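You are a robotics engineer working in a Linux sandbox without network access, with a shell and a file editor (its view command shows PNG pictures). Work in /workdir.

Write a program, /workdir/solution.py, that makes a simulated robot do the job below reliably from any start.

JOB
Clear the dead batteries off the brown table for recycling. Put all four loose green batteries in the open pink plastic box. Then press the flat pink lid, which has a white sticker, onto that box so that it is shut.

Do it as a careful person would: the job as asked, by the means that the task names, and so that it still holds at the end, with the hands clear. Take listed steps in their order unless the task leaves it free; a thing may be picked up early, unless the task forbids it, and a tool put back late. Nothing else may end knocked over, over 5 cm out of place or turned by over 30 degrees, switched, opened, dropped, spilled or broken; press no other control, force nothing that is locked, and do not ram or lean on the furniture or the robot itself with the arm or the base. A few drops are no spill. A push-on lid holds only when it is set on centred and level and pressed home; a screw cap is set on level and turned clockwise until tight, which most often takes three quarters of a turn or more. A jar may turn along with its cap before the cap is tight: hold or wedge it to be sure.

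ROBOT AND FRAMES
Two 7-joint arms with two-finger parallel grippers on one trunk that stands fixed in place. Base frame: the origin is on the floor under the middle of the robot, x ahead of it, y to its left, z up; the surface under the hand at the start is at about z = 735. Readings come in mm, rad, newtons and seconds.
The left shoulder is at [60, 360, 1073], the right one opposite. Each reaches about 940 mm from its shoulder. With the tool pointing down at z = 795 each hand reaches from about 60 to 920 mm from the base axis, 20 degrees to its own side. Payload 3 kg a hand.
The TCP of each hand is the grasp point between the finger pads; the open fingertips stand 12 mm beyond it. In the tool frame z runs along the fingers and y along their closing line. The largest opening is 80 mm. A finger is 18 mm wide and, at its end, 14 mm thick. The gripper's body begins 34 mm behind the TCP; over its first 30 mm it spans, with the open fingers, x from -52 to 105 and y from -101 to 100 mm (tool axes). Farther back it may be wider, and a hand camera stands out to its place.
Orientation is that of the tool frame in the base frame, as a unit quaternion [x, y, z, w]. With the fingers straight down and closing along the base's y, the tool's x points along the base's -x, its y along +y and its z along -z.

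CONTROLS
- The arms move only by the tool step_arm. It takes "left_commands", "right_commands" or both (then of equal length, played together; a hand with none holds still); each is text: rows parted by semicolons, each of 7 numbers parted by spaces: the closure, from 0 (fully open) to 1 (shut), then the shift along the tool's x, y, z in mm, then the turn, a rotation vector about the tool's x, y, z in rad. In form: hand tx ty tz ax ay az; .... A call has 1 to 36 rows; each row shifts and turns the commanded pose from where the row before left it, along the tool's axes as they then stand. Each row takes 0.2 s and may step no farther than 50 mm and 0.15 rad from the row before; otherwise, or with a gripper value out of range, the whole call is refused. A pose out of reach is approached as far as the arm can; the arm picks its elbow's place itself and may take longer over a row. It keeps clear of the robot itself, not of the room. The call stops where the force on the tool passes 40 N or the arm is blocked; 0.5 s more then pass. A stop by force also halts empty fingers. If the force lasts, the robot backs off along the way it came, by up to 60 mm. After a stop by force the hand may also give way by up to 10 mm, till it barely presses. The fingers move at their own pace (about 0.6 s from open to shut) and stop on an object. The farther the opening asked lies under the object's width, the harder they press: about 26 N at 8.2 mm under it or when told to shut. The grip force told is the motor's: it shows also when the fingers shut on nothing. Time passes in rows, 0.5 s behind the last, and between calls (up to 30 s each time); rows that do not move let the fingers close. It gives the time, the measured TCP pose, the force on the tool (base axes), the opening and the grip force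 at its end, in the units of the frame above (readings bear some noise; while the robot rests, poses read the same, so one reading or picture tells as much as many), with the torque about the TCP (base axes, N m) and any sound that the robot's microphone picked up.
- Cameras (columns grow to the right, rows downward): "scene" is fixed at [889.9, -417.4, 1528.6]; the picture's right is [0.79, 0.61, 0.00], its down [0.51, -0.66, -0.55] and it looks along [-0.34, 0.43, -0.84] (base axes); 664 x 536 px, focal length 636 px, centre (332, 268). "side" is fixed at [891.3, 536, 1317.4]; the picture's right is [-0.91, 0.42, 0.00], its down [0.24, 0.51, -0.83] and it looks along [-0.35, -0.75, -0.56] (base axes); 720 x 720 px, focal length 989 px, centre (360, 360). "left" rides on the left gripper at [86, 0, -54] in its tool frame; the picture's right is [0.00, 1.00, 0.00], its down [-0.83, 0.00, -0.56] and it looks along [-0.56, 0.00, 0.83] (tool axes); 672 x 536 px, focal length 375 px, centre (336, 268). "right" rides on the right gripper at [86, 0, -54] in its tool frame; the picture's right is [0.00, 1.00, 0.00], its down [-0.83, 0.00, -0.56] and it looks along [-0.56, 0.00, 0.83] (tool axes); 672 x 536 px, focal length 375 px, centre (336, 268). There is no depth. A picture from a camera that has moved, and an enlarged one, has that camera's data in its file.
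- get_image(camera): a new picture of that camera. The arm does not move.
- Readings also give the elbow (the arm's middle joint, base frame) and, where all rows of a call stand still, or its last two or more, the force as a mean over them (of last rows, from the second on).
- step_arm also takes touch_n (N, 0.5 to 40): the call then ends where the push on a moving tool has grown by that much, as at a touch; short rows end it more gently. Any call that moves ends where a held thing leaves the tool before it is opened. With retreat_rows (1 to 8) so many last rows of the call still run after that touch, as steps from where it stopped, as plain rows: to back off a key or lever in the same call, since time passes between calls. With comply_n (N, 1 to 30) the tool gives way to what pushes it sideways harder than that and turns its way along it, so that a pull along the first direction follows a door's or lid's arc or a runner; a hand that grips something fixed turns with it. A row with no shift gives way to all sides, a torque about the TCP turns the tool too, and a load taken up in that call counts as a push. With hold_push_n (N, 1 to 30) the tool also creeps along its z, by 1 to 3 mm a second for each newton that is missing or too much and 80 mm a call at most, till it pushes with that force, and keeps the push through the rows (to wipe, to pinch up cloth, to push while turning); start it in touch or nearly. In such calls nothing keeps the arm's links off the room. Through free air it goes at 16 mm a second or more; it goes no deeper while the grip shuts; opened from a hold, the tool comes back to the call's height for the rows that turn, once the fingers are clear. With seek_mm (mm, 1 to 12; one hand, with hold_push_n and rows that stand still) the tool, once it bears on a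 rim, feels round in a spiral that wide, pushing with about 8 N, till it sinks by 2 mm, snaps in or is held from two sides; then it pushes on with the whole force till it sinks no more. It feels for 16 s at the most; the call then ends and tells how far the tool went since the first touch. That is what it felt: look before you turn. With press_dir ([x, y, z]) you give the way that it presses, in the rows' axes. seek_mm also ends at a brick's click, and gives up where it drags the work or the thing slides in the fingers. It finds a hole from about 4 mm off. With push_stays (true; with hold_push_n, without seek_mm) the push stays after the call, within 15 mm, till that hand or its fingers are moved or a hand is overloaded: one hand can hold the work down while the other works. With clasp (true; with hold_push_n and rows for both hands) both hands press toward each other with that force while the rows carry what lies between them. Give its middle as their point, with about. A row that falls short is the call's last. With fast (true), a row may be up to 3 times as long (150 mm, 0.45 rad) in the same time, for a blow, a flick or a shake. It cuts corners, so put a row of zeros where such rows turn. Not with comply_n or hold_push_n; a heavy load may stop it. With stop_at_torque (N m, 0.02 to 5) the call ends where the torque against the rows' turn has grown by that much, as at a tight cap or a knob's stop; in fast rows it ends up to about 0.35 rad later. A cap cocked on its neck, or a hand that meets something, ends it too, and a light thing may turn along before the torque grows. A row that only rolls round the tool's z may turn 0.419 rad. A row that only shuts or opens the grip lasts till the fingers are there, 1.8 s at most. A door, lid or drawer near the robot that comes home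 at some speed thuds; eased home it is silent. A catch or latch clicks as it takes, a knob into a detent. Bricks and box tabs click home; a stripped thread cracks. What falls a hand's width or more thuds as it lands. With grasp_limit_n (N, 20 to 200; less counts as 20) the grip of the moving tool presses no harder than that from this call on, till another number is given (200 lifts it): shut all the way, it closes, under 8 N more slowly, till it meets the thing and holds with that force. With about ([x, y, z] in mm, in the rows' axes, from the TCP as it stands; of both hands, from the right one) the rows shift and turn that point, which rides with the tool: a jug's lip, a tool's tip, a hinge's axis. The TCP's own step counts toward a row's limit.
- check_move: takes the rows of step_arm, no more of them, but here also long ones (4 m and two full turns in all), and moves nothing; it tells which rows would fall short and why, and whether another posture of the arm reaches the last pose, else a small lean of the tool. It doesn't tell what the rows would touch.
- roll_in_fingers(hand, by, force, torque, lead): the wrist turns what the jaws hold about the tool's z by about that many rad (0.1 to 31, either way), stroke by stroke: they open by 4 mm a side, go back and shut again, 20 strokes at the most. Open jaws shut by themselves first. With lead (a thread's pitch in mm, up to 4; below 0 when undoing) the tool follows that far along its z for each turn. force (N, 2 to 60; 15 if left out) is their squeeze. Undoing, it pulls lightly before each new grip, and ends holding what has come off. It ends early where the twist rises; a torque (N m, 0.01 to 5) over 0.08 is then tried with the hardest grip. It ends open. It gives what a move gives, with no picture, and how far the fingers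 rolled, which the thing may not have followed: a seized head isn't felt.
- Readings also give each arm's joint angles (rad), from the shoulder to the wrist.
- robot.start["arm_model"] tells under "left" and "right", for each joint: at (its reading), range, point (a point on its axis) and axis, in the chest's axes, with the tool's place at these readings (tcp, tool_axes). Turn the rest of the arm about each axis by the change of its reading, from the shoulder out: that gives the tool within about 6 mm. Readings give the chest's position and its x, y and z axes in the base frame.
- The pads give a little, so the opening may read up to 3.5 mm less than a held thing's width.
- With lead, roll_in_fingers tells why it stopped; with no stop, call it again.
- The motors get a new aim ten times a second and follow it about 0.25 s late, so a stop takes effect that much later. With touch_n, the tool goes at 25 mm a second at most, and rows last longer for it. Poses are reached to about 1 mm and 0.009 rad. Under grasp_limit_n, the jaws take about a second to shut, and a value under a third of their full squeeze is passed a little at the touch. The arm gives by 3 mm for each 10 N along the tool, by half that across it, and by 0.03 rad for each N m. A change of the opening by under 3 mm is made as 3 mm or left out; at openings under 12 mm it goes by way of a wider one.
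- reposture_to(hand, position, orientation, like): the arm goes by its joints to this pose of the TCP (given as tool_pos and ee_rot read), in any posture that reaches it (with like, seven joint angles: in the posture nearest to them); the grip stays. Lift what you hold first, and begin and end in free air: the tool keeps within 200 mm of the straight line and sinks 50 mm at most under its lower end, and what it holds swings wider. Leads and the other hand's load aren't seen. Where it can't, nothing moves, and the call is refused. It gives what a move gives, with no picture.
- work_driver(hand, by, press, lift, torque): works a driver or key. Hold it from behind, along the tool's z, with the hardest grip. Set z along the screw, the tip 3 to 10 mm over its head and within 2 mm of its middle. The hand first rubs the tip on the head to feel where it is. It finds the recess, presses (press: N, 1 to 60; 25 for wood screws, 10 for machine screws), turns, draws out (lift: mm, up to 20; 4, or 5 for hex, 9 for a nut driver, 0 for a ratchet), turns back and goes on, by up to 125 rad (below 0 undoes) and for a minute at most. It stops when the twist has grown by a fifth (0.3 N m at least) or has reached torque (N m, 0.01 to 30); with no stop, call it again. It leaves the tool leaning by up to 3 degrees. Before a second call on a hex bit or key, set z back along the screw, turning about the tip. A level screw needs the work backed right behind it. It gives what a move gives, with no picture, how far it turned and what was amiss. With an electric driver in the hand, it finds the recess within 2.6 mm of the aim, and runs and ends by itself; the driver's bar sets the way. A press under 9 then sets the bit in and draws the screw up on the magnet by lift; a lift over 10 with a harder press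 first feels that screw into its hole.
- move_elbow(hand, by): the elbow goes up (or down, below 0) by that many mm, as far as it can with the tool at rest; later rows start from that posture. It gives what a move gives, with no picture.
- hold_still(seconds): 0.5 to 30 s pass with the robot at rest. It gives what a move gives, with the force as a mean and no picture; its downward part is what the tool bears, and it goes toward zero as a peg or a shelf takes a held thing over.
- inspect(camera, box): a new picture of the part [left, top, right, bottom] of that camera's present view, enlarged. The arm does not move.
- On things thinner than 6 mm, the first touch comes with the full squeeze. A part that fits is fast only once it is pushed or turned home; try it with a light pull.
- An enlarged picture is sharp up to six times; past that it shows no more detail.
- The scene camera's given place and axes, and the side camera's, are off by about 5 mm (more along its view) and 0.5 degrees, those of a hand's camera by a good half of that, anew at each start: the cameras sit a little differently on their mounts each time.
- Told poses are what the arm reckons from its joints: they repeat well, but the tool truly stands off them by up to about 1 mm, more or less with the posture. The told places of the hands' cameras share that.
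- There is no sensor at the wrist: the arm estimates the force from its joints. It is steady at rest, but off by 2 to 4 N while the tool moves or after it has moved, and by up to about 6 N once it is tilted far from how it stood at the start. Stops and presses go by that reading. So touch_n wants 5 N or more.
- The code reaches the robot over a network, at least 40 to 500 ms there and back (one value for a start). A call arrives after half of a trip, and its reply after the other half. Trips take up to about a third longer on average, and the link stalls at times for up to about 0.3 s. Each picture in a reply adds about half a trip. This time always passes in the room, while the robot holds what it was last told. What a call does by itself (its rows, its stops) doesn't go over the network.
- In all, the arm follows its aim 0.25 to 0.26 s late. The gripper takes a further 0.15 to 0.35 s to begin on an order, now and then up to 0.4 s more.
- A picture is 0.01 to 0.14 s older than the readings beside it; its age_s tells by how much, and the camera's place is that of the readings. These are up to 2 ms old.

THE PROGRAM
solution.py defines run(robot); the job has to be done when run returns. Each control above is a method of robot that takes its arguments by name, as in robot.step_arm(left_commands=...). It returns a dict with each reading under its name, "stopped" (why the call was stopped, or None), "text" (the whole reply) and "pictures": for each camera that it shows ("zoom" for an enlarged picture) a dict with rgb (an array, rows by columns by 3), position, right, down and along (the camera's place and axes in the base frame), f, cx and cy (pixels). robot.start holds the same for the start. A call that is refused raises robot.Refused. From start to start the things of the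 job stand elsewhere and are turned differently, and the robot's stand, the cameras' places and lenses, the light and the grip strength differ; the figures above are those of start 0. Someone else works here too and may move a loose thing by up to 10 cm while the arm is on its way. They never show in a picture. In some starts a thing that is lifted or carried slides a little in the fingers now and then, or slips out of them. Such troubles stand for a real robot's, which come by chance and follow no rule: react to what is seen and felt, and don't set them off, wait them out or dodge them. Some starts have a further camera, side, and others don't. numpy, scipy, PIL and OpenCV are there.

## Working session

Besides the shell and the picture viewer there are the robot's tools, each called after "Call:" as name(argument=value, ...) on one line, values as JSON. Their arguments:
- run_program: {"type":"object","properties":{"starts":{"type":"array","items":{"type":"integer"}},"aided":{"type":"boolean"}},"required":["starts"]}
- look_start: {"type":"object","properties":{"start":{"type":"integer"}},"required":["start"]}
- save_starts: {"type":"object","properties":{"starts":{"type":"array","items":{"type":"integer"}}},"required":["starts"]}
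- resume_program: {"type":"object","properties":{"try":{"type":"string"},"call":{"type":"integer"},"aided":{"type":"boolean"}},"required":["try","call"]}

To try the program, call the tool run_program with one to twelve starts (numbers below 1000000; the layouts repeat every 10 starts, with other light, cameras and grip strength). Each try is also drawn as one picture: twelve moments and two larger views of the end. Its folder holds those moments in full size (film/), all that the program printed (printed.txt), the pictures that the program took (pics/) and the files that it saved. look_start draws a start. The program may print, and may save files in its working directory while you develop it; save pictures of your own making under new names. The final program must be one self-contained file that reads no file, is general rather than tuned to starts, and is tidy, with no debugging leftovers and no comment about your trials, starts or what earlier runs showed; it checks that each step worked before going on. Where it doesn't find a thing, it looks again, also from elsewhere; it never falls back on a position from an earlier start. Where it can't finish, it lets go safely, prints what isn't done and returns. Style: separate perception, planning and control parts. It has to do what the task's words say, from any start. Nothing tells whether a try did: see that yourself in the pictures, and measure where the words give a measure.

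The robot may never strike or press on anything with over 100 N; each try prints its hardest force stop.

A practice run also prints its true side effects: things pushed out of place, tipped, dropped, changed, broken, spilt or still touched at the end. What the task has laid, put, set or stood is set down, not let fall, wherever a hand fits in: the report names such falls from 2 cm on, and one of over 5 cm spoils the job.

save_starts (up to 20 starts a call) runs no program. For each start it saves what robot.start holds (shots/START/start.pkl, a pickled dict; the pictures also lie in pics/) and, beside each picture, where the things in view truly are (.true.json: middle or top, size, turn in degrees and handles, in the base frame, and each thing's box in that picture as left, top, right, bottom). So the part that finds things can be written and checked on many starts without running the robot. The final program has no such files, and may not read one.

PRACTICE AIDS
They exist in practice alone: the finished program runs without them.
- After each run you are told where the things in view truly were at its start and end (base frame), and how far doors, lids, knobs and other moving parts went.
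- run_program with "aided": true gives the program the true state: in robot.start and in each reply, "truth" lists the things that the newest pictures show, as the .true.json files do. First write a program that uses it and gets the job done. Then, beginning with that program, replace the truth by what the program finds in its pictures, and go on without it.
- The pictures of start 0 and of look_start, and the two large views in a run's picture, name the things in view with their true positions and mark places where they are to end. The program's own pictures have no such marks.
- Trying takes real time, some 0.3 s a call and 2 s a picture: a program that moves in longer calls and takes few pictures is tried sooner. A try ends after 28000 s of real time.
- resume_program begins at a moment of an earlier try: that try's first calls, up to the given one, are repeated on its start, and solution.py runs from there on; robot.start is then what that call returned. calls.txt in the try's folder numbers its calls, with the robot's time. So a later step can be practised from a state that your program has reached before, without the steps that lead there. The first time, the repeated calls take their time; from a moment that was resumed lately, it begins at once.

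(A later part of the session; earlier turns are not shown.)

```bash
cd /workdir; cat work/src/p1.py
```

```text
# ======================================================================================
# Perception
# ======================================================================================

CAMERA_AT = np.array([86.0, 0.0, -54.0])
CAMERA_AXES = np.array([[0.0, 1.0, 0.0], [-0.8266, 0.0, -0.5628], [-0.5628, 0.0, 0.8266]]).T
MOUNT_SPREAD = np.array([3.0, 3.0, 4.0, 0.0044, 0.0044, 0.0044])


class Grid:
    """A patch of the table's plane, cut into square cells: rows run along x, columns along y."""

    def __init__(self, middle, half, cell):
        self.cell = cell
        self.corner = np.asarray(middle, float) - half
        counts = np.round(2 * np.broadcast_to(half, 2) / cell).astype(int) + 1
        self.xy = self.corner + cell * np.moveaxis(np.indices(counts), 0, -1)

    def read(self, cells, xy):
        index = np.moveaxis((xy - self.corner) / self.cell, -1, 0)
        return map_coordinates(cells, index, order=1, mode='constant')

    def room(self, free):
        """For each cell, how far it is to the nearest one that is not free."""
        free = np.pad(free.astype(np.uint8), 1)
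        return (cv2.distanceTransform(free, cv2.DIST_L2, 5)[1:-1, 1:-1] - 0.5) * self.cell


class View:
    """A picture of a hand's camera, with its geometry and with its pixels sorted by colour.

    mount is how the camera sits off its nominal place (shift and turn, in its own axes).
    """

    def __init__(self, picture, tcp, gap, mount, holds_battery=False):
        told = np.column_stack([picture['right'], picture['down'], picture['along']])
        self.tool_axes = Rotation.from_matrix(told @ CAMERA_AXES.T).as_matrix()
        self.tcp, self.gap, self.mount, self.holds_battery = tcp, gap, mount, holds_battery
        self.focal, self.centre = picture['f'], np.array([picture['cx'], picture['cy']])
        self.rgb = np.asarray(picture['rgb'], np.float32)

    @property
    def eye(self):
        return self.tcp + self.tool_axes @ (CAMERA_AT + CAMERA_AXES @ self.mount[:3])

    def project_from_tool(self, points, mount=None):
        mount = self.mount if mount is None else mount
        turn = Rotation.from_rotvec(mount[3:]).as_matrix()
        seen = ((points - CAMERA_AT) @ CAMERA_AXES - mount[:3]) @ turn
        return self.centre + self.focal * seen[..., :2] / np.maximum(seen[..., 2:], 1.0)

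    def project(self, points):
        return self.project_from_tool((points - self.tcp) @ self.tool_axes)

    def top_view(self, layer, grid, *heights):
        """A per-pixel score laid on the grid. A cell gets its least score over the heights."""
        layer = (layer * self.clear).astype(np.float32)
        maps = [(self.project(lifted(grid.xy, z)) - 0.5).astype(np.float32) for z in heights]
        return np.min([cv2.remap(layer, np.clip(m, -9, 9999), None, cv2.INTER_LINEAR)
                       for m in maps], axis=0)

    @cached_property
    def clear(self):
        """The pixels that the fingers, and a battery between them, leave free."""
        inner = self.gap / 2 - 2
        solids = [[(x, side * y, z) for z, half, thick in ((12, 10, 15), (-8, 11, 21), (-34, 16, 40))
                   for x in (-half, half) for y in (inner, inner + thick)] for side in (-1, 1)]
        if self.holds_battery:
            solids.append([(x, y, z) for x in (-30, 30) for y in (-8, 8) for z in (-2, 19)])
        mask = np.ones(self.rgb.shape[:2], np.uint8)
        for solid in solids:
            corners = self.project_from_tool(np.array(solid, float))
            cv2.fillConvexPoly(mask, cv2.convexHull(corners.astype(np.int32)), 0)
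        return mask.astype(bool)

    @cached_property
    def smooth(self):
        return cv2.GaussianBlur(self.rgb, (0, 0), 1.2) + 2

    @cached_property
    def tints(self):
        """How much greener and bluer than the table's wood each pixel is."""
        red, green, blue = cv2.split(self.smooth)
        brown = (blue < 0.45 * green) & (green < 0.9 * red)
        if not brown.any():
            brown = ~brown
        green, blue = green / red, blue / red
        return green / np.median(green[brown]) - 1, blue - np.median(blue[brown])

    @cached_property
    def wood(self):
        greener, bluer = self.tints
        return (bluer < 0.12) | ((bluer < 0.3) & (bluer < 2 * greener + 0.06) & (greener < 0.2))

    @cached_property
    def pink(self):
        greener, bluer = self.tints
        return (np.minimum(bluer - 2 * greener, bluer) > 0.12) & (greener < 0.22)

    @cached_property
    def teal(self):
        red, green, blue = cv2.split(self.smooth)
        return (self.tints[0] > 0.8) & (blue < 1.3 * green) & (green > red + 8)

    @cached_property
    def white(self):
        greener, bluer = self.tints
        bright = self.smooth[..., 1] > np.percentile(self.smooth[..., 1][self.wood], 60)
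        return bright & (greener > 0.22) & (bluer > 0.5) & ~self.teal

    @cached_property
    def plastic(self):
        """The blue channel, scaled to about 1 on pink plastic. It is near 0.2 on wood."""
        blue = cv2.GaussianBlur(self.rgb[..., 2], (0, 0), 0.7)
        pink = blue[self.pink & self.clear]
        return blue / (np.median(pink) if pink.size > 500 else 100.0)


def sample(image, pixels):
    return map_coordinates(image, [pixels[..., 1] - 0.5, pixels[..., 0] - 0.5], order=1)


def edge_points(edges, count=12):
    """Points along picture edges (which run anticlockwise round a thing) and their outward normals."""
    start, run = edges[..., :1, :], edges[..., 1:, :] - edges[..., :1, :]
    normals = run[..., ::-1] * [-1, 1] / (np.linalg.norm(run, axis=-1, keepdims=True) + 1e-9)
    return start + np.linspace(0, 1, count)[:, None] * run, normals


def fit_edges(feature, usable, edges_of, start, spread, reaches, least_step):
    """Adjust parameters till the edges that they predict lie where the feature drops.

    Returns the parameters, and for each edge the shares of it that were in sight and confirmed.
    """
    usable = usable.astype(np.float32)
    params = np.array(start, float)
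    for reach in reaches:
        points, normals = edge_points(edges_of(params))
        offsets = np.arange(-reach - 3.5, reach + 3.6, 0.5)
        lines = points[..., None, :] + offsets[:, None] * normals[..., None, :]
        in_sight = sample(usable, lines) > 0.99
        drop = -2 * gaussian_filter1d(sample(feature, lines), 2, axis=-1, order=1)
        drop *= gaussian_filter1d(in_sight.astype(float), 2, axis=-1) > 0.995
        peak = drop[..., 7:-7].argmax(axis=-1)[..., None] + 7
        before, best, after = (np.take_along_axis(drop, peak + k, -1)[..., 0] for k in (-1, 0, 1))
        nudge = np.clip(0.5 * (before - after) / (before - 2 * best + after - 1e-9), -0.5, 0.5)
        found = points + (offsets[peak[..., 0]] + 0.5 * nudge)[..., None] * normals
        strong = best > least_step

        def misses(trial):
            on_edge, outward = edge_points(edges_of(trial), 1)
            return ((found - on_edge) * outward).sum(axis=-1)

        params = least_squares(lambda trial: np.r_[misses(trial)[strong], (trial - start) / spread],
                               params, x_scale=spread, loss='cauchy', f_scale=max(reach / 4, 0.7),
                               max_nfev=20).x
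    confirmed = strong & (np.abs(misses(params)) < 1.3)
    return params, in_sight.all(axis=-1).mean(axis=-1), confirmed.mean(axis=-1)


def calibrate_mount(view):
    """Find how the camera sits on the hand from the black finger pads. None if they don't show."""
    pad = np.array([[(9, 6.5, 8.91), (9, 2, 8.91)], [(9, 8.86, -4), (9, 8.86, 8)],
                    [(-7, 7.96, -6), (6, 7.96, -6)], [(-8.12, 2, -6), (-8.12, 6, -6)]])
    pad = pad + [0, view.gap / 2, 0]
    pads = np.concatenate([pad, pad[:, ::-1] * [1, -1, 1]])
    darkness = -np.log(cv2.GaussianBlur(view.rgb.max(axis=2), (0, 0), 0.7) + 40)

    steps = np.arange(-9, 9.1, 0.6)
    shifts = np.stack(np.meshgrid(steps, steps, 1.6 * steps[::2]), axis=-1).reshape(-1, 3)
    shifted = pads - (shifts @ CAMERA_AXES.T)[:, None, None]
    points, normals = edge_points(view.project_from_tool(shifted, np.zeros(6)), 5)
    contrast = sample(darkness, points - 3 * normals) - sample(darkness, points + 3 * normals)
    shift = shifts[np.clip(contrast, -0.3, 0.3).sum(axis=(1, 2)).argmax()]

    mount, _, confirmed = fit_edges(darkness, np.ones(darkness.shape),
                                    lambda trial: view.project_from_tool(pads, trial),
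                                    np.r_[shift, 0, 0, 0], MOUNT_SPREAD, (6, 3), 0.01)
    return mount if confirmed.mean() > 0.6 else None


def outline(shape, base, axes, eye):
    """The straight parts of a thing's silhouette: two edges a side, sparing corners and middles."""
    half = np.array([shape.length, shape.width]) / 2
    seen_from = (eye - base) @ axes
    edges = []
    for out in np.array([(1, 0), (0, 1), (-1, 0), (0, -1)]):
        along = np.array([-out[1], out[0]])
        depth, reach = half @ np.abs(out), half @ np.abs(along) - 10
        z = shape.low if seen_from[:2] @ out > depth else shape.high
        for span in ((-1.0, -0.3), (0.3, 1.0)):
            edges.append([[*(depth * out + share * reach * along), z] for share in span])
    return base + np.array(edges) @ axes.T


def trust(in_sight, confirmed):
    """How well an outline bears out a fit: 0 unless both an end and a long side are confirmed."""
    sides = confirmed.reshape(4, 2).mean(axis=1)
    if min(sides[0::2].max(), sides[1::2].max()) < 0.3:
        return 0.0
    return float(min(confirmed.sum() / max(in_sight.sum(), 5.0), 1.0))


def fit_shape(view, shape, base, axes, play=(0.0, 0.0), usable=None, reaches=(10, 5, 3),
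              least_step=0.025):
    """Fit a pink thing to its edges; play is how far its height and its tilt may be off.

    Returns the middle of its base, its axes and the trust in them.
    """
    def placed(params):
        return base + params[:3], Rotation.from_rotvec(params[3:]).as_matrix() @ axes

    height, tilt = play[0] + 1e-3, play[1] + 1e-5
    params, *support = fit_edges(
        view.plastic, view.clear if usable is None else usable,
        lambda params: view.project(outline(shape, *placed(params), view.eye)),
        np.zeros(6), np.array([20, 20, height, tilt, tilt, 0.3]), reaches, least_step)
    return *placed(params), trust(*support)


def level_axes(angle):
    return Rotation.from_euler('z', angle).as_matrix()


def refine(view, shape, spot, base_z=TABLE_Z, **options):
    """fit_shape for a thing that lies about level."""
    base, axes, quality = fit_shape(view, shape, lifted(spot.xy, base_z), level_axes(spot.angle),
                                    **options)
    return Spot(base[:2], math.atan2(axes[1, 0], axes[0, 0]), quality)


def best_rectangle(score, grid, shape, border, border_weight=1.0, bonus=None):
    """The spot where a footprint best covers high scores with low ones round it."""
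    radius = int((math.hypot(shape.length, shape.width) / 2 + 1.5 * border) / grid.cell)
    around = Grid((0, 0), radius * grid.cell, grid.cell).xy
    best = Spot(grid.corner, 0.0, -math.inf)
    for angle in np.radians(np.arange(0, 180, 5)):
        template = Spot(np.zeros(2), angle)
        inside = template.covers(around, shape)
        ring = template.covers(around, shape, border) & ~inside
        inside, ring = inside / inside.sum(), ring / ring.sum()
        match = cv2.filter2D(score, -1, inside - border_weight * ring, borderType=cv2.BORDER_CONSTANT)
        if bonus is not None:
            match += np.minimum(cv2.filter2D(bonus, -1, inside, borderType=cv2.BORDER_CONSTANT), 0.6)
        cell = np.unravel_index(match.argmax(), match.shape)
        if match[cell] > best.quality:
            best = Spot(grid.xy[cell], angle, float(match[cell]))
    return best


def find_lid(view, grid):
    """The lid lying on the table: flat, pink, with a white sticker."""
    z = TABLE_Z + LID.high
    sticker = view.top_view(view.white, grid, z) * (LID.length * LID.width / STICKER_AREA)
    score = view.top_view(1.0 * view.pink - view.wood, grid, z)
    rough = best_rectangle(score, grid, LID, 8, bonus=sticker)
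    lid = refine(view, LID, rough, play=(1.0, 0.02))
    face = lid.covers(grid.xy, LID, -3)
    if lid.quality < 0.6 or not face.any() or score[face].mean() < 0.45:
        return None
    return lid if 0.15 < sticker[face].mean() < 2.0 else None


def find_box(view, grid, lid=None):
    """The open box: pink from its floor up to its rim."""
    layer = 1.0 * view.pink + 0.5 * view.teal - view.wood - view.white
    score = view.top_view(layer, grid, TABLE_Z + BOX.low, TABLE_Z + BOX.high)
    if lid is not None:
        score[lid.covers(grid.xy, LID)] = -1
    rough = best_rectangle(score, grid, BOX, 8)
    box = refine(view, BOX, rough)
    return box if rough.quality > 0.8 and box.quality > 0.6 else None


def find_batteries(view, grid, base_z=TABLE_Z):
    """The batteries that lie at that height within the grid."""
    axis_z = base_z + BATTERY.width / 2
    teal = view.top_view(view.teal, grid, axis_z) > 0.5
    lettering = view.top_view(~view.wood & ~view.pink, grid, axis_z) > 0.5
    body = teal | (lettering & (grid.room(~teal) < 3))
    count, labels, stats, _ = cv2.connectedComponentsWithStats(body.astype(np.uint8))
    area = BATTERY.length * BATTERY.width / grid.cell ** 2
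    found = []
    for label in np.flatnonzero(stats[:, cv2.CC_STAT_AREA] > 0.4 * area):
        blob = labels == label
        if label == 0 or blob.sum() > 8 * area or teal[blob].mean() < 0.3:
            continue
        cells = grid.xy[blob]
        patch = Grid(cells.mean(axis=0), np.ptp(cells, axis=0).max() / 2 + 15, grid.cell)
        left = grid.read(blob.astype(np.float32), patch.xy)
        while left.sum() > 0.4 * area:
            rough = best_rectangle(left, patch, BATTERY, 4, border_weight=0.3)
            sight = sight_across(view, rough, axis_z)
            seen = replace(BATTERY, width=BATTERY.width / sight[2])
            rough = best_rectangle(left, patch, seen, 4, border_weight=0.3)
            if left[rough.covers(patch.xy, seen)].mean() < 0.5:
                break
            own = rough.covers(patch.xy, seen, 2.0) & (left > 0.5)
            found.append(battery_from_cells(view, patch.xy[own], axis_z, rough.quality))
            left[own] = 0
    return found


def sight_across(view, battery, axis_z):
    """The unit vector, square to a battery's axis, that points most nearly at the camera."""
    axis = lifted(battery.axes[0], 0)
    to_eye = view.eye - lifted(battery.xy, axis_z)
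    across = to_eye - axis * (to_eye @ axis)
    return across / np.linalg.norm(across)


def battery_from_cells(view, cells, axis_z, quality):
    """A battery's spot from the top-view cells of its mantle, whose seen side bulges to the eye."""
    axis = np.linalg.eigh(np.cov(cells.T))[1][:, 1]
    seen = Spot(cells.mean(axis=0), math.atan2(axis[1], axis[0]), quality)
    bulge = math.pi / 8 * BATTERY.width * sight_across(view, seen, axis_z)
    to_eye = view.eye - lifted(seen.xy, axis_z)
    return replace(seen, xy=seen.xy + to_eye[:2] * bulge[2] / to_eye[2] - bulge[:2])


def loose_batteries(view, grid, box):
    """The batteries outside the box that the picture shows whole."""
    def whole(battery):
        ends = battery.at([(along, 0) for along in np.linspace(-0.55, 0.55, 7) * BATTERY.length])
        pixels = view.project(lifted(ends, TABLE_Z + BATTERY.width / 2))
        return sample(view.clear.astype(np.float32), pixels).min() > 0.5

    return [battery for battery in find_batteries(view, grid)
            if whole(battery) and not (box and box.covers(battery.xy, BOX))]


def batteries_in_box(view, box):
    found = find_batteries(view, Grid(box.xy, 85, 1.0), TABLE_Z + BOX_FLOOR)
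    return [battery for battery in found if box.covers(battery.xy, BOX, -2)]


def tab_side(view, lid):
    """+1 or -1: across which long side the lid's tab stands out."""
    strip = np.array([(along, LID.width / 2 + out) for along in range(-8, 9) for out in (1.5, 2.5)])
    plastic = [sample(view.plastic, view.project(lifted(lid.at(strip * [1, side]), TABLE_Z + 2))).mean()
               for side in (1, -1)]
    return 1 if plastic[0] > plastic[1] else -1


@dataclass(frozen=True, eq=False)
class Hold:
    """How the lid sits in a hand: the middle of its base and its axes, in the tool's frame."""
    base: np.ndarray
    axes: np.ndarray

    def in_room(self, view):
        return view.tcp + view.tool_axes @ self.base, view.tool_axes @ self.axes


def find_hold(view, guess):
    """Measure the held lid. None if its outline isn't near the guess."""
    for reaches in ((12, 6, 3), (40, 20, 10, 5, 3)):
        base, axes, quality = fit_shape(view, LID_WITH_SKIRT, *guess.in_room(view), play=(3.0, 0.1),
                                        reaches=reaches)
        if quality > 0.7:
            return Hold((base - view.tcp) @ view.tool_axes, view.tool_axes.T @ axes)
    return None


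def box_under_lid(view, box, hold):
    """Measure the box beside and through the held lid."""
    base, axes = hold.in_room(view)
    corners = np.array([(1, 1, 0), (-1, 1, 0), (-1, -1, 0), (1, -1, 0)]) * [LID.length / 2 - 1,
                                                                            LID.width / 2 - 1, 0]
    usable = view.clear.astype(np.uint8)
    cv2.polylines(usable, [view.project(base + corners @ axes.T).astype(np.int32)], True, 0, 22)
    return refine(view, BOX, box, usable=usable, least_step=0.012)


class Clutter:
    """How far each place near a thing is from other things, low ones and tall ones."""

    def __init__(self, view, spot, shape):
        self.grid = Grid(spot.xy, 110, 1.0)
        thing = cv2.morphologyEx((~view.wood).astype(np.uint8), cv2.MORPH_OPEN, np.ones((5, 5)))
        own = spot.covers(self.grid.xy, shape, 5)
        low = view.top_view(thing & (~view.pink | (shape is not LID)), self.grid, TABLE_Z + 1, TABLE_Z + 4)
        tall = view.top_view(thing, self.grid, TABLE_Z + BOX.low, TABLE_Z + 18, TABLE_Z + BOX.high - 2)
        self.from_low = self.grid.room((low < 0.5) | own)
        self.from_tall = self.grid.room((tall < 0.5) | own)
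```

```bash
cd /workdir; cat work/src/p2.py
```

```text
# ======================================================================================
# Planning
# ======================================================================================

SIDES = {'left': 1, 'right': -1}
SHOULDERS = {hand: np.array([60.0, 360.0 * side, 1073.0]) for hand, side in SIDES.items()}
WRIST_BACK, WRIST_ASIDE, ARM_REACH = 207.0, 88.0, 712.0
MOST_LEAN = math.radians(9)
MOST_LID_TILT = math.radians(3.5)

FULL_OPENING = 80.0
FINGER_WIDTH = 18.0
FINGERTIP = 12.4
RELEASE_OPENING = 18.5
GRIP_Z = TABLE_Z + FINGERTIP
LID_ON_BOX_Z = RIM_Z + FINGERTIP + 1.5
CARRY_Z = GRIP_Z + 45.0
LOOK_Z = GRIP_Z + 55.0


def finger_thickness(height):
    """A finger's thickness so far above its tip."""
    return 14.0 + 0.3 * height


@dataclass(frozen=True, eq=False)
class Pose:
    """A pose of the tool. At yaw 0 the fingers close along y; lean is where they tilt from plumb."""
    xy: np.ndarray
    z: float
    yaw: float = 0.0
    lean: np.ndarray = (0.0, 0.0)

    @classmethod
    def of(cls, position, axes):
        aside = axes[:2, 2]
        lean = aside * math.atan2(np.linalg.norm(aside), -axes[2, 2]) / (np.linalg.norm(aside) + 1e-12)
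        plumb = Rotation.from_rotvec([-lean[1], lean[0], 0]).as_matrix() @ axes
        return cls(position[:2], position[2], math.atan2(-plumb[1, 0], -plumb[0, 0]), lean)

    @property
    def position(self):
        return lifted(self.xy, self.z)

    @property
    def axes(self):
        tilt = Rotation.from_rotvec([self.lean[1], -self.lean[0], 0]).as_matrix()
        return tilt @ level_axes(self.yaw) @ np.diag([-1.0, 1.0, -1.0])

    def raised(self, z):
        return replace(self, z=z)

    def toward(self, other, share):
        def mix(a, b):
            return np.add(a, share * np.subtract(b, a))
        return Pose(mix(self.xy, other.xy), mix(self.z, other.z), mix(self.yaw, other.yaw),
                    mix(self.lean, other.lean))

    def tip_depth(self, opening):
        """How far the lowest corner of a fingertip lies under the TCP."""
        return FINGERTIP + np.abs(self.axes[2, :2]) @ [FINGER_WIDTH / 2, opening / 2 + 10]


def azimuth(hand, xy):
    out = xy - SHOULDERS[hand][:2]
    return math.atan2(out[1], out[0])


def facing(hand, xy, angle, present=None):
    """The yaw along that direction which suits the wrist, keeping near the present one if it can."""
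    ahead = azimuth(hand, xy)
    if present is not None:
        yaw = present + wrap(angle - present)
        if abs(yaw - ahead) < math.radians(100):
            return yaw
    return ahead + wrap(angle - ahead)


def within_reach(hand, pose):
    fingers = pose.axes[:, 2]
    wrist = pose.position - WRIST_BACK * fingers - SHOULDERS[hand]
    along = wrist @ fingers
    return math.hypot(np.linalg.norm(wrist - along * fingers) - WRIST_ASIDE, along) <= ARM_REACH


def lean_needed(hand, pose):
    """By how much more the tool has to lean outward for the arm to reach the pose."""
    outward = heading(azimuth(hand, pose.xy))
    for extra in np.radians(np.arange(0, 20, 0.25)):
        if within_reach(hand, replace(pose, lean=pose.lean + extra * outward)):
            return extra
    return math.inf


def leaned(hand, pose, extra):
    return replace(pose, lean=pose.lean + extra * heading(azimuth(hand, pose.xy)))


def lean_at_table(hand, xy):
    return lean_needed(hand, Pose(xy, GRIP_Z - 3))


INNER_HALF = BOX.length / 2 - BOX_WALL
SLOT_LIMIT = INNER_HALF - RELEASE_OPENING / 2 - finger_thickness(BOX.high - BOX_FLOOR) - 2.0


def lean_in_box(hand, box):
    return max(lean_at_table(hand, box.at((along, 0))) for along in (-SLOT_LIMIT, SLOT_LIMIT))


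def choose_battery(loose, box, active):
    """The battery to take next, the hand that takes it, and whether that hand reaches the box."""
    options = []
    for battery in loose:
        for hand in SIDES:
            at_battery, at_box = lean_at_table(hand, battery.xy), lean_in_box(hand, box)
            if at_battery > MOST_LEAN:
                continue
            direct = at_box <= MOST_LEAN
            cost = math.degrees(at_battery + (at_box if direct else MOST_LEAN))
            cost += 0.3 * (hand != active) + np.linalg.norm(battery.xy - SHOULDERS[hand][:2]) / 1000
            options.append((cost, battery, hand, direct))
    return min(options, key=lambda option: option[0])[1:] if options else None


@dataclass(frozen=True, eq=False)
class Grip:
    """Where to lower the open fingers, the direction square to their closing line, and their room."""
    xy: np.ndarray
    angle: float
    opening: float
    width: float
    room: float


def choose_grip(spot, width, openings, clutter):
    """The opening and sideways shift that leave the fingers the most room on both their sides."""
    def room_outside(middle, opening, height, distances):
        patch = [(along, side * (opening / 2 + out)) for side in (-1, 1)
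                 for along in np.linspace(-0.5, 0.5, 5) * FINGER_WIDTH
                 for out in np.linspace(3, finger_thickness(height), 6)]
        return clutter.grid.read(distances, middle + np.array(patch) @ spot.axes).min()

    best = None
    for opening in openings:
        play = (opening - width) / 2
        for shift in sorted(np.arange(-int(play), int(play) + 1), key=abs):
            middle = spot.at((0, shift))
            room = min(play - abs(shift),
                       room_outside(middle, opening, BATTERY.high, clutter.from_low),
                       room_outside(middle, opening, BOX.high, clutter.from_tall))
            if best is None or room > best.room:
                best = Grip(middle, spot.angle, opening, width, room)
    return best


def grip_battery(battery, clutter):
    """A grip across the battery, or one on its ends where its sides are hemmed in."""
    across = choose_grip(battery, BATTERY.width, (32, 28, 24, 21), clutter)
    if across.room >= 2:
        return across
    ends = choose_grip(replace(battery, angle=battery.angle + math.pi / 2), BATTERY.length,
                       (68, 62, 57), clutter)
    return ends if ends.room > across.room else across


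def grip_lid(lid, tab, clutter):
    """A grip across the lid's middle, with one finger on the tab."""
    middle = replace(lid, xy=lid.at((0, tab * LID_TAB / 2)))
    return choose_grip(middle, LID.width + LID_TAB, (FULL_OPENING,), clutter)


def plan_slot(box, inside):
    """Where along the box to lower a battery, and where to slide it to before letting go.

    The batteries lie crosswise. The fingers need more room than a battery, so each one is lowered
    at the free end and sweeps the others on toward the far end.
    """
    if not inside:
        return -SLOT_LIMIT, -SLOT_LIMIT
    places = np.array([box.local(battery.xy)[0] for battery in inside])
    skews = np.array([abs(wrap(battery.angle - box.angle - math.pi / 2)) for battery in inside])
    widths = BATTERY.width * np.cos(skews) + BATTERY.length * np.sin(skews)
    side = min((1, -1), key=lambda side: (side * places + widths / 2).max())
    finger = finger_thickness(BATTERY.width / 2)
    lower = (side * places + widths / 2).max() + BATTERY.width / 2 + finger + 5
    lower = np.clip(lower, -SLOT_LIMIT, SLOT_LIMIT)
    packed = np.where(skews < 0.5, BATTERY.width, widths).sum() - INNER_HALF
    release = np.clip(packed + RELEASE_OPENING / 2 + finger + 0.5, -SLOT_LIMIT, lower)
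    return side * lower, side * (lower if len(inside) >= BATTERY_COUNT - 1 else release)


def pitched(hand, spot, z, pitch, present=None):
    """The pose over a spot with the fingers closing across it and tilted forward along it."""
    yaw = facing(hand, spot.xy, spot.angle, present)
    return Pose(spot.xy, z, yaw, pitch * heading(yaw))


def lid_pitch(hand, lid):
    """The least pitch at which the hand can take the lid, with both fingertips down. Else None."""
    for pitch in np.radians(np.arange(0, 6.1, 0.5)):
        if within_reach(hand, pitched(hand, lid, GRIP_Z - 3, pitch)):
            return pitch
    return None


def choose_closer(box, lid):
    """The hand that shuts the box, its pitch, and whether it reaches the lid by itself.

    A pitch that is kept from taking the lid to setting it leaves the lid level; other lean tilts it.
    """
    options = []
    for hand in SIDES:
        at_lid = lid_pitch(hand, lid)
        for pitch in np.radians(np.arange(0, 6.1, 0.5)):
            tilt = lean_needed(hand, pitched(hand, box, LID_ON_BOX_Z - 3, pitch))
            direct = at_lid is not None and pitch >= at_lid
            if tilt <= MOST_LID_TILT:
                cost = math.degrees(tilt + pitch / 5) + 2.0 * (not direct)
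                options.append((cost + np.linalg.norm(box.xy - SHOULDERS[hand][:2]) / 1000,
                                hand, pitch, direct))
    return min(options, key=lambda option: option[0])[1:] if options else None


def seating_pose(hand, box, hold, present):
    """The pose that sets the held lid on the rim: centred, and as level as the arm's reach allows."""
    def pose_for(axes):
        return Pose.of(lifted(box.xy, RIM_Z) - axes @ hold.base, axes)

    lid_axes = present.axes @ hold.axes
    angle = math.atan2(lid_axes[1, 0], lid_axes[0, 0])
    level = pose_for(level_axes(angle + wrap(box.angle - angle)) @ hold.axes.T)
    tilt = lean_needed(hand, level.raised(level.z - 2))
    return pose_for(leaned(hand, level, tilt).axes) if tilt <= MOST_LID_TILT + 0.02 else None


def free_place(grid, bare, radius, hands, near):
    """A bare place of the table, close to the given one, that all those hands reach plumb."""
    room = grid.room(bare)
    for hand in hands:
        room[np.linalg.norm(grid.xy - SHOULDERS[hand][:2], axis=-1) > ARM_REACH + 50] = 0
    score = np.minimum(room, radius + 25) - 0.08 * np.linalg.norm(grid.xy - near, axis=-1)
    score[room < 0.75 * radius] = -math.inf
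    cell = np.unravel_index(score.argmax(), score.shape)
    return grid.xy[cell] if score[cell] > -math.inf else None
```

```bash
cd /workdir; cat work/src/p3.py; cat work/debug.py
```

```text
# ======================================================================================
# Control
# ======================================================================================

TOUCH_N = 6.0
PRESS_N = 22.0
MOST_ROWS = 36
MOST_SETBACKS = 12
WORK_AREA = (np.array([700.0, 0.0]), np.array([300.0, 460.0]))
LOOKOUTS = [(520, 170, 1050), (700, 110, 980), (420, 90, 1000), (580, 380, 1000)]


class Setback(Exception):
    """A step didn't work out; the job goes on from a fresh look at the table."""


class Link:
    """The robot, with its newest readings and the sounds that it has heard."""

    def __init__(self, robot):
        self.robot, self.readings, self.sounds = robot, robot.start, []

    def step(self, **arguments):
        self.readings = self.robot.step_arm(**arguments)
        self.sounds += [line for line in self.readings['text'].splitlines() if 'heard' in line]
        return self.readings


class Hand:
    """One arm with its gripper and camera. Each move is reckoned from the measured pose."""

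    def __init__(self, link, name):
        self.link, self.name = link, name
        self.opening = FULL_OPENING
        self.load, self.held_gap = None, 0.0
        self.mount = None

    @property
    def pose(self):
        readings = self.link.readings
        return Pose.of(np.array(readings[self.name + '_tool_pos']),
                       Rotation.from_quat(readings[self.name + '_ee_rot']).as_matrix())

    @property
    def gap(self):
        return self.link.readings[self.name + '_finger_gap']

    @staticmethod
    def path(start, goal, stride=35.0):
        """The steps of a straight move, each along the tool's axes as they then stand."""
        turn = abs(goal.yaw - start.yaw) + np.linalg.norm(np.subtract(goal.lean, start.lean))
        count = math.ceil(max(np.linalg.norm(goal.position - start.position) / stride, turn / 0.13, 1))
        poses = [start.toward(goal, k / count) for k in range(count + 1)]
        return [np.r_[(b.position - a.position) @ a.axes,
                      Rotation.from_matrix(a.axes.T @ b.axes).as_rotvec()]
                for a, b in zip(poses, poses[1:])]

    def play(self, steps, **options):
        """Run the steps; returns why they were stopped, or None. Notices a lost load."""
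        closure = 1 - self.opening / FULL_OPENING
        rows = [' '.join(f'{value:.5f}' for value in (closure, *step)) for step in steps]
        stopped = None
        while rows and not stopped:
            commands = {self.name + '_commands': ';'.join(rows[:MOST_ROWS])}
            stopped = self.link.step(**commands, **options)['stopped']
            rows = rows[MOST_ROWS:]
        if self.load and self.gap < self.held_gap - 5:
            self.load = None
            raise Setback(f'something slipped out of the {self.name} hand')
        return stopped

    def rest(self, rows=1, **options):
        return self.play([np.zeros(6)] * rows, **options)

    def move(self, goal, within=3.0, stride=35.0):
        """Go straight to the pose, and correct till the tool is that close to it."""
        for _ in range(3):
            stopped = self.play(self.path(self.pose, goal, stride) + [np.zeros(6)])
            miss = np.linalg.norm(self.pose.position - goal.position)
            if stopped or miss <= within:
                break
        if stopped or miss > max(within, 4.0):
            raise Setback(f'the {self.name} hand did not get to its aim: {stopped or "out of reach"}')

    def rise(self, z=CARRY_Z):
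        if self.pose.z < z - 3:
            self.move(self.pose.raised(z), stride=20.0)

    def travel(self, goal, opening=None):
        """Go to a pose over the table, above all that lies on it."""
        self.rise()
        if opening is not None and not self.load:
            self.opening = opening
        self.move(goal, within=6.0)

    def park(self):
        goal = Pose(np.array([400.0, 400.0 * SIDES[self.name]]), 1000.0)
        if np.linalg.norm(self.pose.position - goal.position) > 20:
            self.rise()
            self.move(goal, within=20.0)

    def touch_down(self, goal, slack):
        """Sink till the tool touches something, which is due at that pose or up to slack above it.

        Returns how far above the pose it stopped.
        """
        for _ in range(3):
            start, slow = self.pose, goal.raised(goal.z + slack + 4)
            steps = self.path(start, slow, 5.0) if start.z > slow.z else []
            steps += self.path(slow if steps else start, goal.raised(goal.z - 3.5), 1.5)
            self.play(steps, touch_n=TOUCH_N)
            if self.pose.z <= goal.z + slack or self.pose.z > start.z - 1.5:
                break
        return self.pose.z - goal.z

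    def set_opening(self, opening):
        self.opening = opening
        self.rest()

    def take(self, grip, pose, shape, slack):
        """Lower the fingers to the table on both sides of a thing, grip it and lift it."""
        self.opening = grip.opening
        self.move(pose.raised(GRIP_Z + 40), within=1.5)
        bottom = pose.raised(TABLE_Z + pose.tip_depth(grip.opening))
        if self.touch_down(bottom, slack) > slack:
            raise Setback('a finger came down on something')
        self.play(self.path(self.pose, self.pose.raised(self.pose.z + 0.5)))
        self.set_opening(0.0)
        if not grip.width - 6.5 < self.gap < grip.width + 3:
            self.set_opening(grip.opening)
            raise Setback('the fingers missed')
        self.load, self.held_gap = shape, self.gap
        self.rise()

    def let_go(self, opening):
        self.load = None
        self.set_opening(opening)
        self.rise(LOOK_Z)

    def look(self):
        picture = self.link.robot.get_image(camera=self.name)['pictures'][self.name]
        view = View(picture, self.pose.position, self.gap,
                    np.zeros(6) if self.mount is None else self.mount, self.load is BATTERY)
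        if self.mount is None and not self.load:
            self.mount = calibrate_mount(view)
            view.mount = view.mount if self.mount is None else self.mount
        return view


class Job:
    """What is known of the table, and the steps of the job."""

    def __init__(self, robot):
        self.link = Link(robot)
        self.hands = {name: Hand(self.link, name) for name in SIDES}
        self.active = None
        self.table = Grid(*WORK_AREA, 2.5)
        self.bare = None
        self.box = self.lid = None
        self.loose, self.inside = [], []
        self.shut = False

    def use(self, name):
        """The hand to work with, once the other one is out of its way."""
        for other in self.hands.values():
            if other.name != name:
                other.park()
        self.active = name
        return self.hands[name]

    # ---- looking ---------------------------------------------------------------------

    def survey(self):
        """Look over the table, from more places for as long as something is missing."""
        self.box, self.lid, self.loose = None, None, []
        self.bare = np.zeros(self.table.xy.shape[:2], bool)
        for number, (x, y, z) in enumerate(LOOKOUTS):
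            for name, side in SIDES.items():
                hand = self.hands[name] if number == 0 else self.use(name)
                if number == 0:
                    self.make_way(name)
                hand.travel(Pose(np.array([x, y * side], float), z), FULL_OPENING)
                self.take_in(hand.look())
            if number == 0 and self.box and len(self.loose) + len(self.inside) != BATTERY_COUNT:
                self.count_inside()
            if self.box and self.lid and len(self.loose) + len(self.inside) >= BATTERY_COUNT:
                return

    def make_way(self, name):
        for other in self.hands.values():
            if other.name != name and other.pose.z < 900:
                other.park()

    def take_in(self, view):
        """Add what a picture from above shows to what is known."""
        def better(old, new):
            return new if new and (not old or new.quality > old.quality + 0.05) else old

        self.lid = better(self.lid, find_lid(view, self.table))
        self.box = better(self.box, find_box(view, self.table, self.lid))
        self.bare |= view.top_view(view.wood, self.table, TABLE_Z) > 0.5
        earlier, self.loose = self.loose, []
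        for battery in loose_batteries(view, Grid(*WORK_AREA, 1.5), self.box):
            twin = min(earlier, key=battery.distance, default=None)
            if twin and twin.distance(battery) < 20:
                earlier.remove(twin)
                battery = better(twin, battery)
            self.loose.append(battery)
        self.loose += [old for old in earlier if not (self.box and self.box.covers(old.xy, BOX))]

    def count_inside(self):
        name = min(SIDES, key=lambda name: lean_in_box(name, self.box))
        self.look_into_box(self.use(name), LOOK_Z)

    def over_box(self, hand, z, along=0.0):
        """The pose over the box that holds a battery crosswise."""
        yaw = facing(hand.name, self.box.xy, self.box.angle + math.pi / 2, hand.pose.yaw)
        lean = lean_in_box(hand.name, self.box)
        if lean > MOST_LEAN:
            raise Setback(f'the box is out of reach of the {hand.name} hand')
        return leaned(hand.name, Pose(self.box.at((along, 0)), z, yaw), lean)

    def measure_box(self, hand, pose_over_box):
        """Measure the box from close above it, following it if it has moved."""
        for _ in range(3):
            hand.travel(pose_over_box())
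            view = hand.look()
            box = find_box(view, Grid(self.box.xy, 190, 2.0), self.lid)
            if box is None:
                raise Setback('the box is not where it was')
            box = replace(box, angle=self.box.angle + wrap(box.angle - self.box.angle))
            before, self.box = self.box, box
            if box.distance(before) < 12 and abs(box.angle - before.angle) < 0.15:
                return view
        raise Setback('the box does not stay in place')

    def look_into_box(self, hand, z):
        view = self.measure_box(hand, lambda: self.over_box(hand, z))
        self.inside = batteries_in_box(view, self.box)

    # ---- batteries -------------------------------------------------------------------

    def stow_next(self):
        choice = choose_battery(self.loose, self.box, self.active)
        if choice is None:
            raise Setback('no hand reaches the loose batteries')
        battery, name, direct = choice
        hand = self.use(name)
        self.loose.remove(battery)
        grip = self.pick_battery(hand, battery)
        if direct and grip.width == BATTERY.width:
            self.put_in_box(hand)
        else:
            spot = self.set_down(hand, SIDES, (grip.xy + self.box.xy) / 2)
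            self.loose.append(replace(spot, angle=spot.angle + (grip.width != BATTERY.width) * math.pi / 2))

    def over_table(self, hand, xy, angle):
        lean = lean_at_table(hand.name, xy)
        if lean > MOST_LEAN:
            raise Setback(f'a battery is out of reach of the {hand.name} hand')
        return leaned(hand.name, Pose(xy, LOOK_Z, facing(hand.name, xy, angle, hand.pose.yaw)), lean)

    def pick_battery(self, hand, battery):
        for _ in range(3):
            hand.travel(self.over_table(hand, battery.xy, battery.angle), 32.0)
            view = hand.look()
            seen = min(loose_batteries(view, Grid(battery.xy, 90, 1.0), self.box),
                       key=battery.distance, default=None)
            if seen is None or seen.distance(battery) > 35:
                raise Setback('a battery is not where it was')
            settled = seen.distance(battery) < 12 and abs(wrap(seen.angle - battery.angle)) < 0.35
            battery = seen
            if settled:
                break
        grip = grip_battery(battery, Clutter(view, battery, BATTERY))
        hand.take(grip, self.over_table(hand, grip.xy, grip.angle), BATTERY, slack=3.0)
        return grip

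    def put_in_box(self, hand):
        for attempt in range(3):
            self.look_into_box(hand, CARRY_Z)
            before = len(self.inside)
            lower, release = plan_slot(self.box, self.inside)
            hand.move(self.over_box(hand, CARRY_Z, lower), within=1.5)
            floor = self.over_box(hand, TABLE_Z + BOX_FLOOR + hand.pose.tip_depth(hand.gap), lower)
            height = hand.touch_down(floor, slack=8.0)
            if height <= 8.0:
                break
            hand.rise()
        else:
            raise Setback('the battery does not go down into the box')
        if abs(release - lower) > 2:
            goal = self.over_box(hand, hand.pose.z + 1.0, release)
            hand.play(hand.path(hand.pose, hand.pose.raised(goal.z)) +
                      hand.path(hand.pose.raised(goal.z), goal, 4.0), touch_n=2 * TOUCH_N)
        hand.let_go(RELEASE_OPENING)
        self.look_into_box(hand, LOOK_Z)
        if len(self.inside) <= before:
            raise Setback('the battery does not show in the box')

    def set_down(self, hand, hands, near):
        """Lay the load on a bare place that those hands reach."""
        radius = 80.0 if hand.load is LID else 45.0
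        xy = free_place(self.table, self.bare, radius, hands, near)
        if xy is None:
            raise Setback('there is no bare place on the table')
        pitch = hand.pose.lean @ heading(hand.pose.yaw) if hand.load is LID else 0.0
        pose = pitched(hand.name, Spot(xy, 0.0), CARRY_Z, pitch)
        hand.travel(pose)
        if hand.touch_down(pose.raised(TABLE_Z + pose.tip_depth(hand.gap)), slack=8.0) > 8.0:
            raise Setback('the place is not bare')
        hand.let_go(min(hand.gap + 10, FULL_OPENING))
        self.bare &= np.linalg.norm(self.table.xy - xy, axis=-1) > radius - 15
        return Spot(xy, pose.yaw)

    # ---- lid -------------------------------------------------------------------------

    def shut_box(self):
        choice = choose_closer(self.box, self.lid)
        if choice is None:
            raise Setback('no hand reaches the box')
        name, pitch, direct = choice
        if not direct:
            return self.pass_lid(next(other for other in SIDES if other != name))
        hand = self.use(name)
        view = self.measure_box(hand, lambda: self.over_rim(hand, pitch))
        hold = self.pick_lid(hand, pitch)
        self.press_lid(hand, hold, pitch)

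    def over_rim(self, hand, pitch, z=CARRY_Z):
        pose = pitched(hand.name, self.box, LID_ON_BOX_Z, pitch, hand.pose.yaw)
        tilt = lean_needed(hand.name, pose)
        if tilt > MOST_LID_TILT:
            raise Setback(f'the box is out of reach of the {hand.name} hand')
        return leaned(hand.name, pose, tilt).raised(z)

    def pass_lid(self, name):
        pitch = lid_pitch(name, self.lid)
        if pitch is None:
            raise Setback('no hand reaches the lid')
        hand = self.use(name)
        self.pick_lid(hand, pitch)
        self.lid = self.set_down(hand, SIDES, (self.lid.xy + self.box.xy) / 2)

    def pick_lid(self, hand, pitch):
        for _ in range(3):
            pose = pitched(hand.name, self.lid, LOOK_Z, pitch, hand.pose.yaw)
            if not within_reach(hand.name, pose.raised(GRIP_Z)):
                raise Setback(f'the lid is out of reach of the {hand.name} hand')
            hand.travel(pose, FULL_OPENING)
            view = hand.look()
            lid = find_lid(view, Grid(self.lid.xy, 190, 2.0))
            if lid is None:
                raise Setback('the lid is not where it was')
            before, self.lid = self.lid, lid
            if lid.distance(before) < 12 and abs(wrap(lid.angle - before.angle)) < 0.15:
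                break
        grip = grip_lid(lid, tab_side(view, lid), Clutter(view, lid, LID))
        pose = pitched(hand.name, Spot(grip.xy, grip.angle), LOOK_Z, pitch, hand.pose.yaw)
        hand.take(grip, pose, LID, slack=1.6)
        guess = Hold((lifted(lid.xy, TABLE_Z) - pose.raised(GRIP_Z + 0.5).position) @ pose.axes,
                     pose.axes.T @ level_axes(pose.yaw))
        hold = find_hold(hand.look(), guess)
        if hold is None:
            raise Setback('the lid does not sit well in the hand')
        return hold

    def press_lid(self, hand, hold, pitch):
        for _ in range(2):
            hand.travel(self.over_rim(hand, pitch, CARRY_Z + 3))
            view = hand.look()
            hold = find_hold(view, hold)
            if hold is None:
                raise Setback('the lid does not sit well in the hand')
            box = box_under_lid(view, self.box, hold)
            if box.distance(self.box) > 3 or abs(wrap(box.angle - self.box.angle)) > 0.04:
                raise Setback('the box is not where it was')
            seat = seating_pose(hand.name, self.box, hold, hand.pose)
            if seat is None:
                raise Setback(f'the box is out of reach of the {hand.name} hand')
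            hand.move(seat.raised(seat.z + 7), within=0.6)
            self.link.sounds.clear()
            if hand.touch_down(seat, slack=4.0) <= 4.0 and self.push_home(hand):
                hand.let_go(FULL_OPENING)
                return self.check_shut(hand)
        raise Setback('the lid does not snap on')

    def push_home(self, hand):
        hand.rest(8, hold_push_n=PRESS_N)
        hand.rest(2)
        return any('snap' in sound or 'click' in sound for sound in self.link.sounds)

    def check_shut(self, hand):
        lid = refine(hand.look(), LID_WITH_SKIRT, self.box, RIM_Z, play=(1.0, 0.01), reaches=(20, 10, 5, 3))
        self.shut = True

    # ---- the whole job ---------------------------------------------------------------

    def free_hands(self):
        """Lay down whatever a hand still holds."""
        for hand in self.hands.values():
            if hand.load:
                hand.rise()
                self.set_down(hand, [hand.name], hand.pose.xy)

    def work(self):
        self.free_hands()
        self.survey()
        if self.box is None:
            raise Setback('the box is not to be seen')
        while self.loose and len(self.inside) < BATTERY_COUNT:
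            self.stow_next()
        if len(self.inside) < BATTERY_COUNT:
            raise Setback('a battery is not to be seen')
        if self.lid is None:
            raise Setback('the lid is not to be seen')
        while not self.shut:
            self.shut_box()

    def run(self):
        for _ in range(MOST_SETBACKS):
            try:
                self.work()
                break
            except (Setback, self.link.robot.Refused) as setback:
                print(f'Looking again, because {setback}.')
        for hand in self.hands.values():
            hand.park()
        print('Done.' if self.shut else 'Not done.')


def run(robot):
    Job(robot).run()


# ---------------- development logging (not part of the final program) ----------------
import pickle as _pk, time as _tm
_LOG = []; _T = {'truth': None}
np.set_printoptions(suppress=True, linewidth=200, precision=1)
def _ts(name):
    out = []
    for t in _T['truth'] or []:
        if t['name'] == name and t['centre'][0] < 900: out.append(t)
    return out
def _err(s, name, view):
    if s is None: return 'None'
    txt = '(%.1f,%.1f,%.1fd q%.2f)' % (*s.xy, math.degrees(s.angle), s.quality)
    ts = _ts(name)
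    if not ts: return txt
    t = min(ts, key=lambda t: np.linalg.norm(s.xy - t['centre'][:2])); a = math.radians(t['yaw'])
    c = np.array(t['centre'][:2], float)
    if name == 'battery': a += math.pi/2
    if name == 'box lid': c += 2*heading(a+math.pi/2)
    e = (s.xy-c) @ view.tool_axes[:2, :2]
    return txt + ' err[%.1f %.1f %.1fd]' % (*e, math.degrees(wrap(s.angle-a)))
def _wrap(name, show):
    f = globals()[name]
    def g(*a, **k):
        r = f(*a, **k); print('      ', name, show(r, *a)); return r
    globals()[name] = g
_wrap('find_box', lambda r, v, *a: _err(r, 'plastic box', v))
_wrap('box_under_lid', lambda r, v, *a: _err(r, 'plastic box', v))
_wrap('find_lid', lambda r, v, *a: _err(r, 'box lid', v))
_wrap('loose_batteries', lambda r, v, *a: ' '.join(_err(b, 'battery', v) for b in r))
_wrap('batteries_in_box', lambda r, v, box: ' '.join('%s/%.0fd/q%.2f' % (box.local(b.xy), math.degrees(wrap(b.angle-box.angle-math.pi/2)), b.quality) for b in r) + ' TRUE ' + ' '.join('%s z%.0f' % (box.local(np.array(t['centre'][:2])), t['centre'][2]) for t in _ts('battery') if box.covers(np.array(t['centre'][:2]), BOX)))
_wrap('calibrate_mount', lambda r, v: None if r is None else np.r_[r[:3], np.degrees(r[3:])].round(2).tolist())
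def _sh(r, v, g):
    if r is None: return None
    b, A = r.in_room(v); p = Rotation.from_matrix(A).as_euler('ZYX', degrees=True)
    return 'base %s room %s ypr %s ' % (r.base, b, p) + _err(Spot(b[:2], math.radians(p[0])), 'box lid', v) + str([(t['centre'], t['tilt']) for t in _ts('box lid')])
_wrap('find_hold', _sh)
for _n in ('grip_battery', 'grip_lid'): _wrap(_n, lambda r, *a: 'xy %s open %.0f width %.0f room %.1f' % (r.xy, r.opening, r.width, r.room))
_wrap('plan_slot', lambda r, *a: np.array(r))
_wrap('choose_closer', lambda r, *a: r and (r[0], round(math.degrees(r[1]), 1), r[2]))
_wrap('free_place', lambda r, *a: r)
_wrap('seating_pose', lambda r, *a: r and (r.position, round(math.degrees(r.yaw), 1), np.degrees(r.lean)))
_step = Link.step
def _lstep(self, **a):
    r = _step(self, **a); _T['n'] = _T.get('n', 0)+1
    h = 'left' if 'left_commands' in a else 'right'
    p = Pose.of(np.array(r[h+'_tool_pos']), Rotation.from_quat(r[h+'_ee_rot']).as_matrix())
    print('%3d %5.1fs %-5s n%-2d %s yaw %.1f lean %s gap %.1f F %s %s %s %s' % (_T['n'], r['clock'], h, a[h+'_commands'].count(';')+1, p.position, math.degrees(p.yaw), np.degrees(p.lean), r[h+'_finger_gap'], np.array(r[h+'_ft_force']),
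          {k: v for k, v in a.items() if 'commands' not in k} or '', (r['stopped'] or '')[:110], [l for l in r['text'].splitlines() if 'heard' in l] or ''))
    return r
Link.step = _lstep
_look = Hand.look
def _hlook(self):
    rob = self.link.robot; gi = rob.get_image
    class R:
        def get_image(s, **k):
            r = gi(**k); _T['truth'] = r.get('truth'); _T['pic'] = r['pictures'][k['camera']]; return r
    self.link.robot = R(); _T['n'] = _T.get('n', 0)+1
    print('%3d LOOK %s' % (_T['n'], self.name))
    try: v = _look(self)
    finally: self.link.robot = rob
    _LOG.append(dict(n=_T['n'], hand=self.name, pic={k: x for k, x in _T['pic'].items() if k != 'rgb'}, tcp=v.tcp, gap=v.gap, mount=v.mount, holds=v.holds_battery, lid=self.load is LID, truth=_T['truth']))
    _pk.dump(_LOG, open('views.pkl', 'wb'))
    if self.load is BATTERY:
        for t in _ts('battery'):
            d = (np.array(t['centre'])-v.tcp) @ v.tool_axes
            if np.linalg.norm(d) < 35: print('       INHAND', d, 'tilt', t['tilt'])
    return v
Hand.look = _hlook
```

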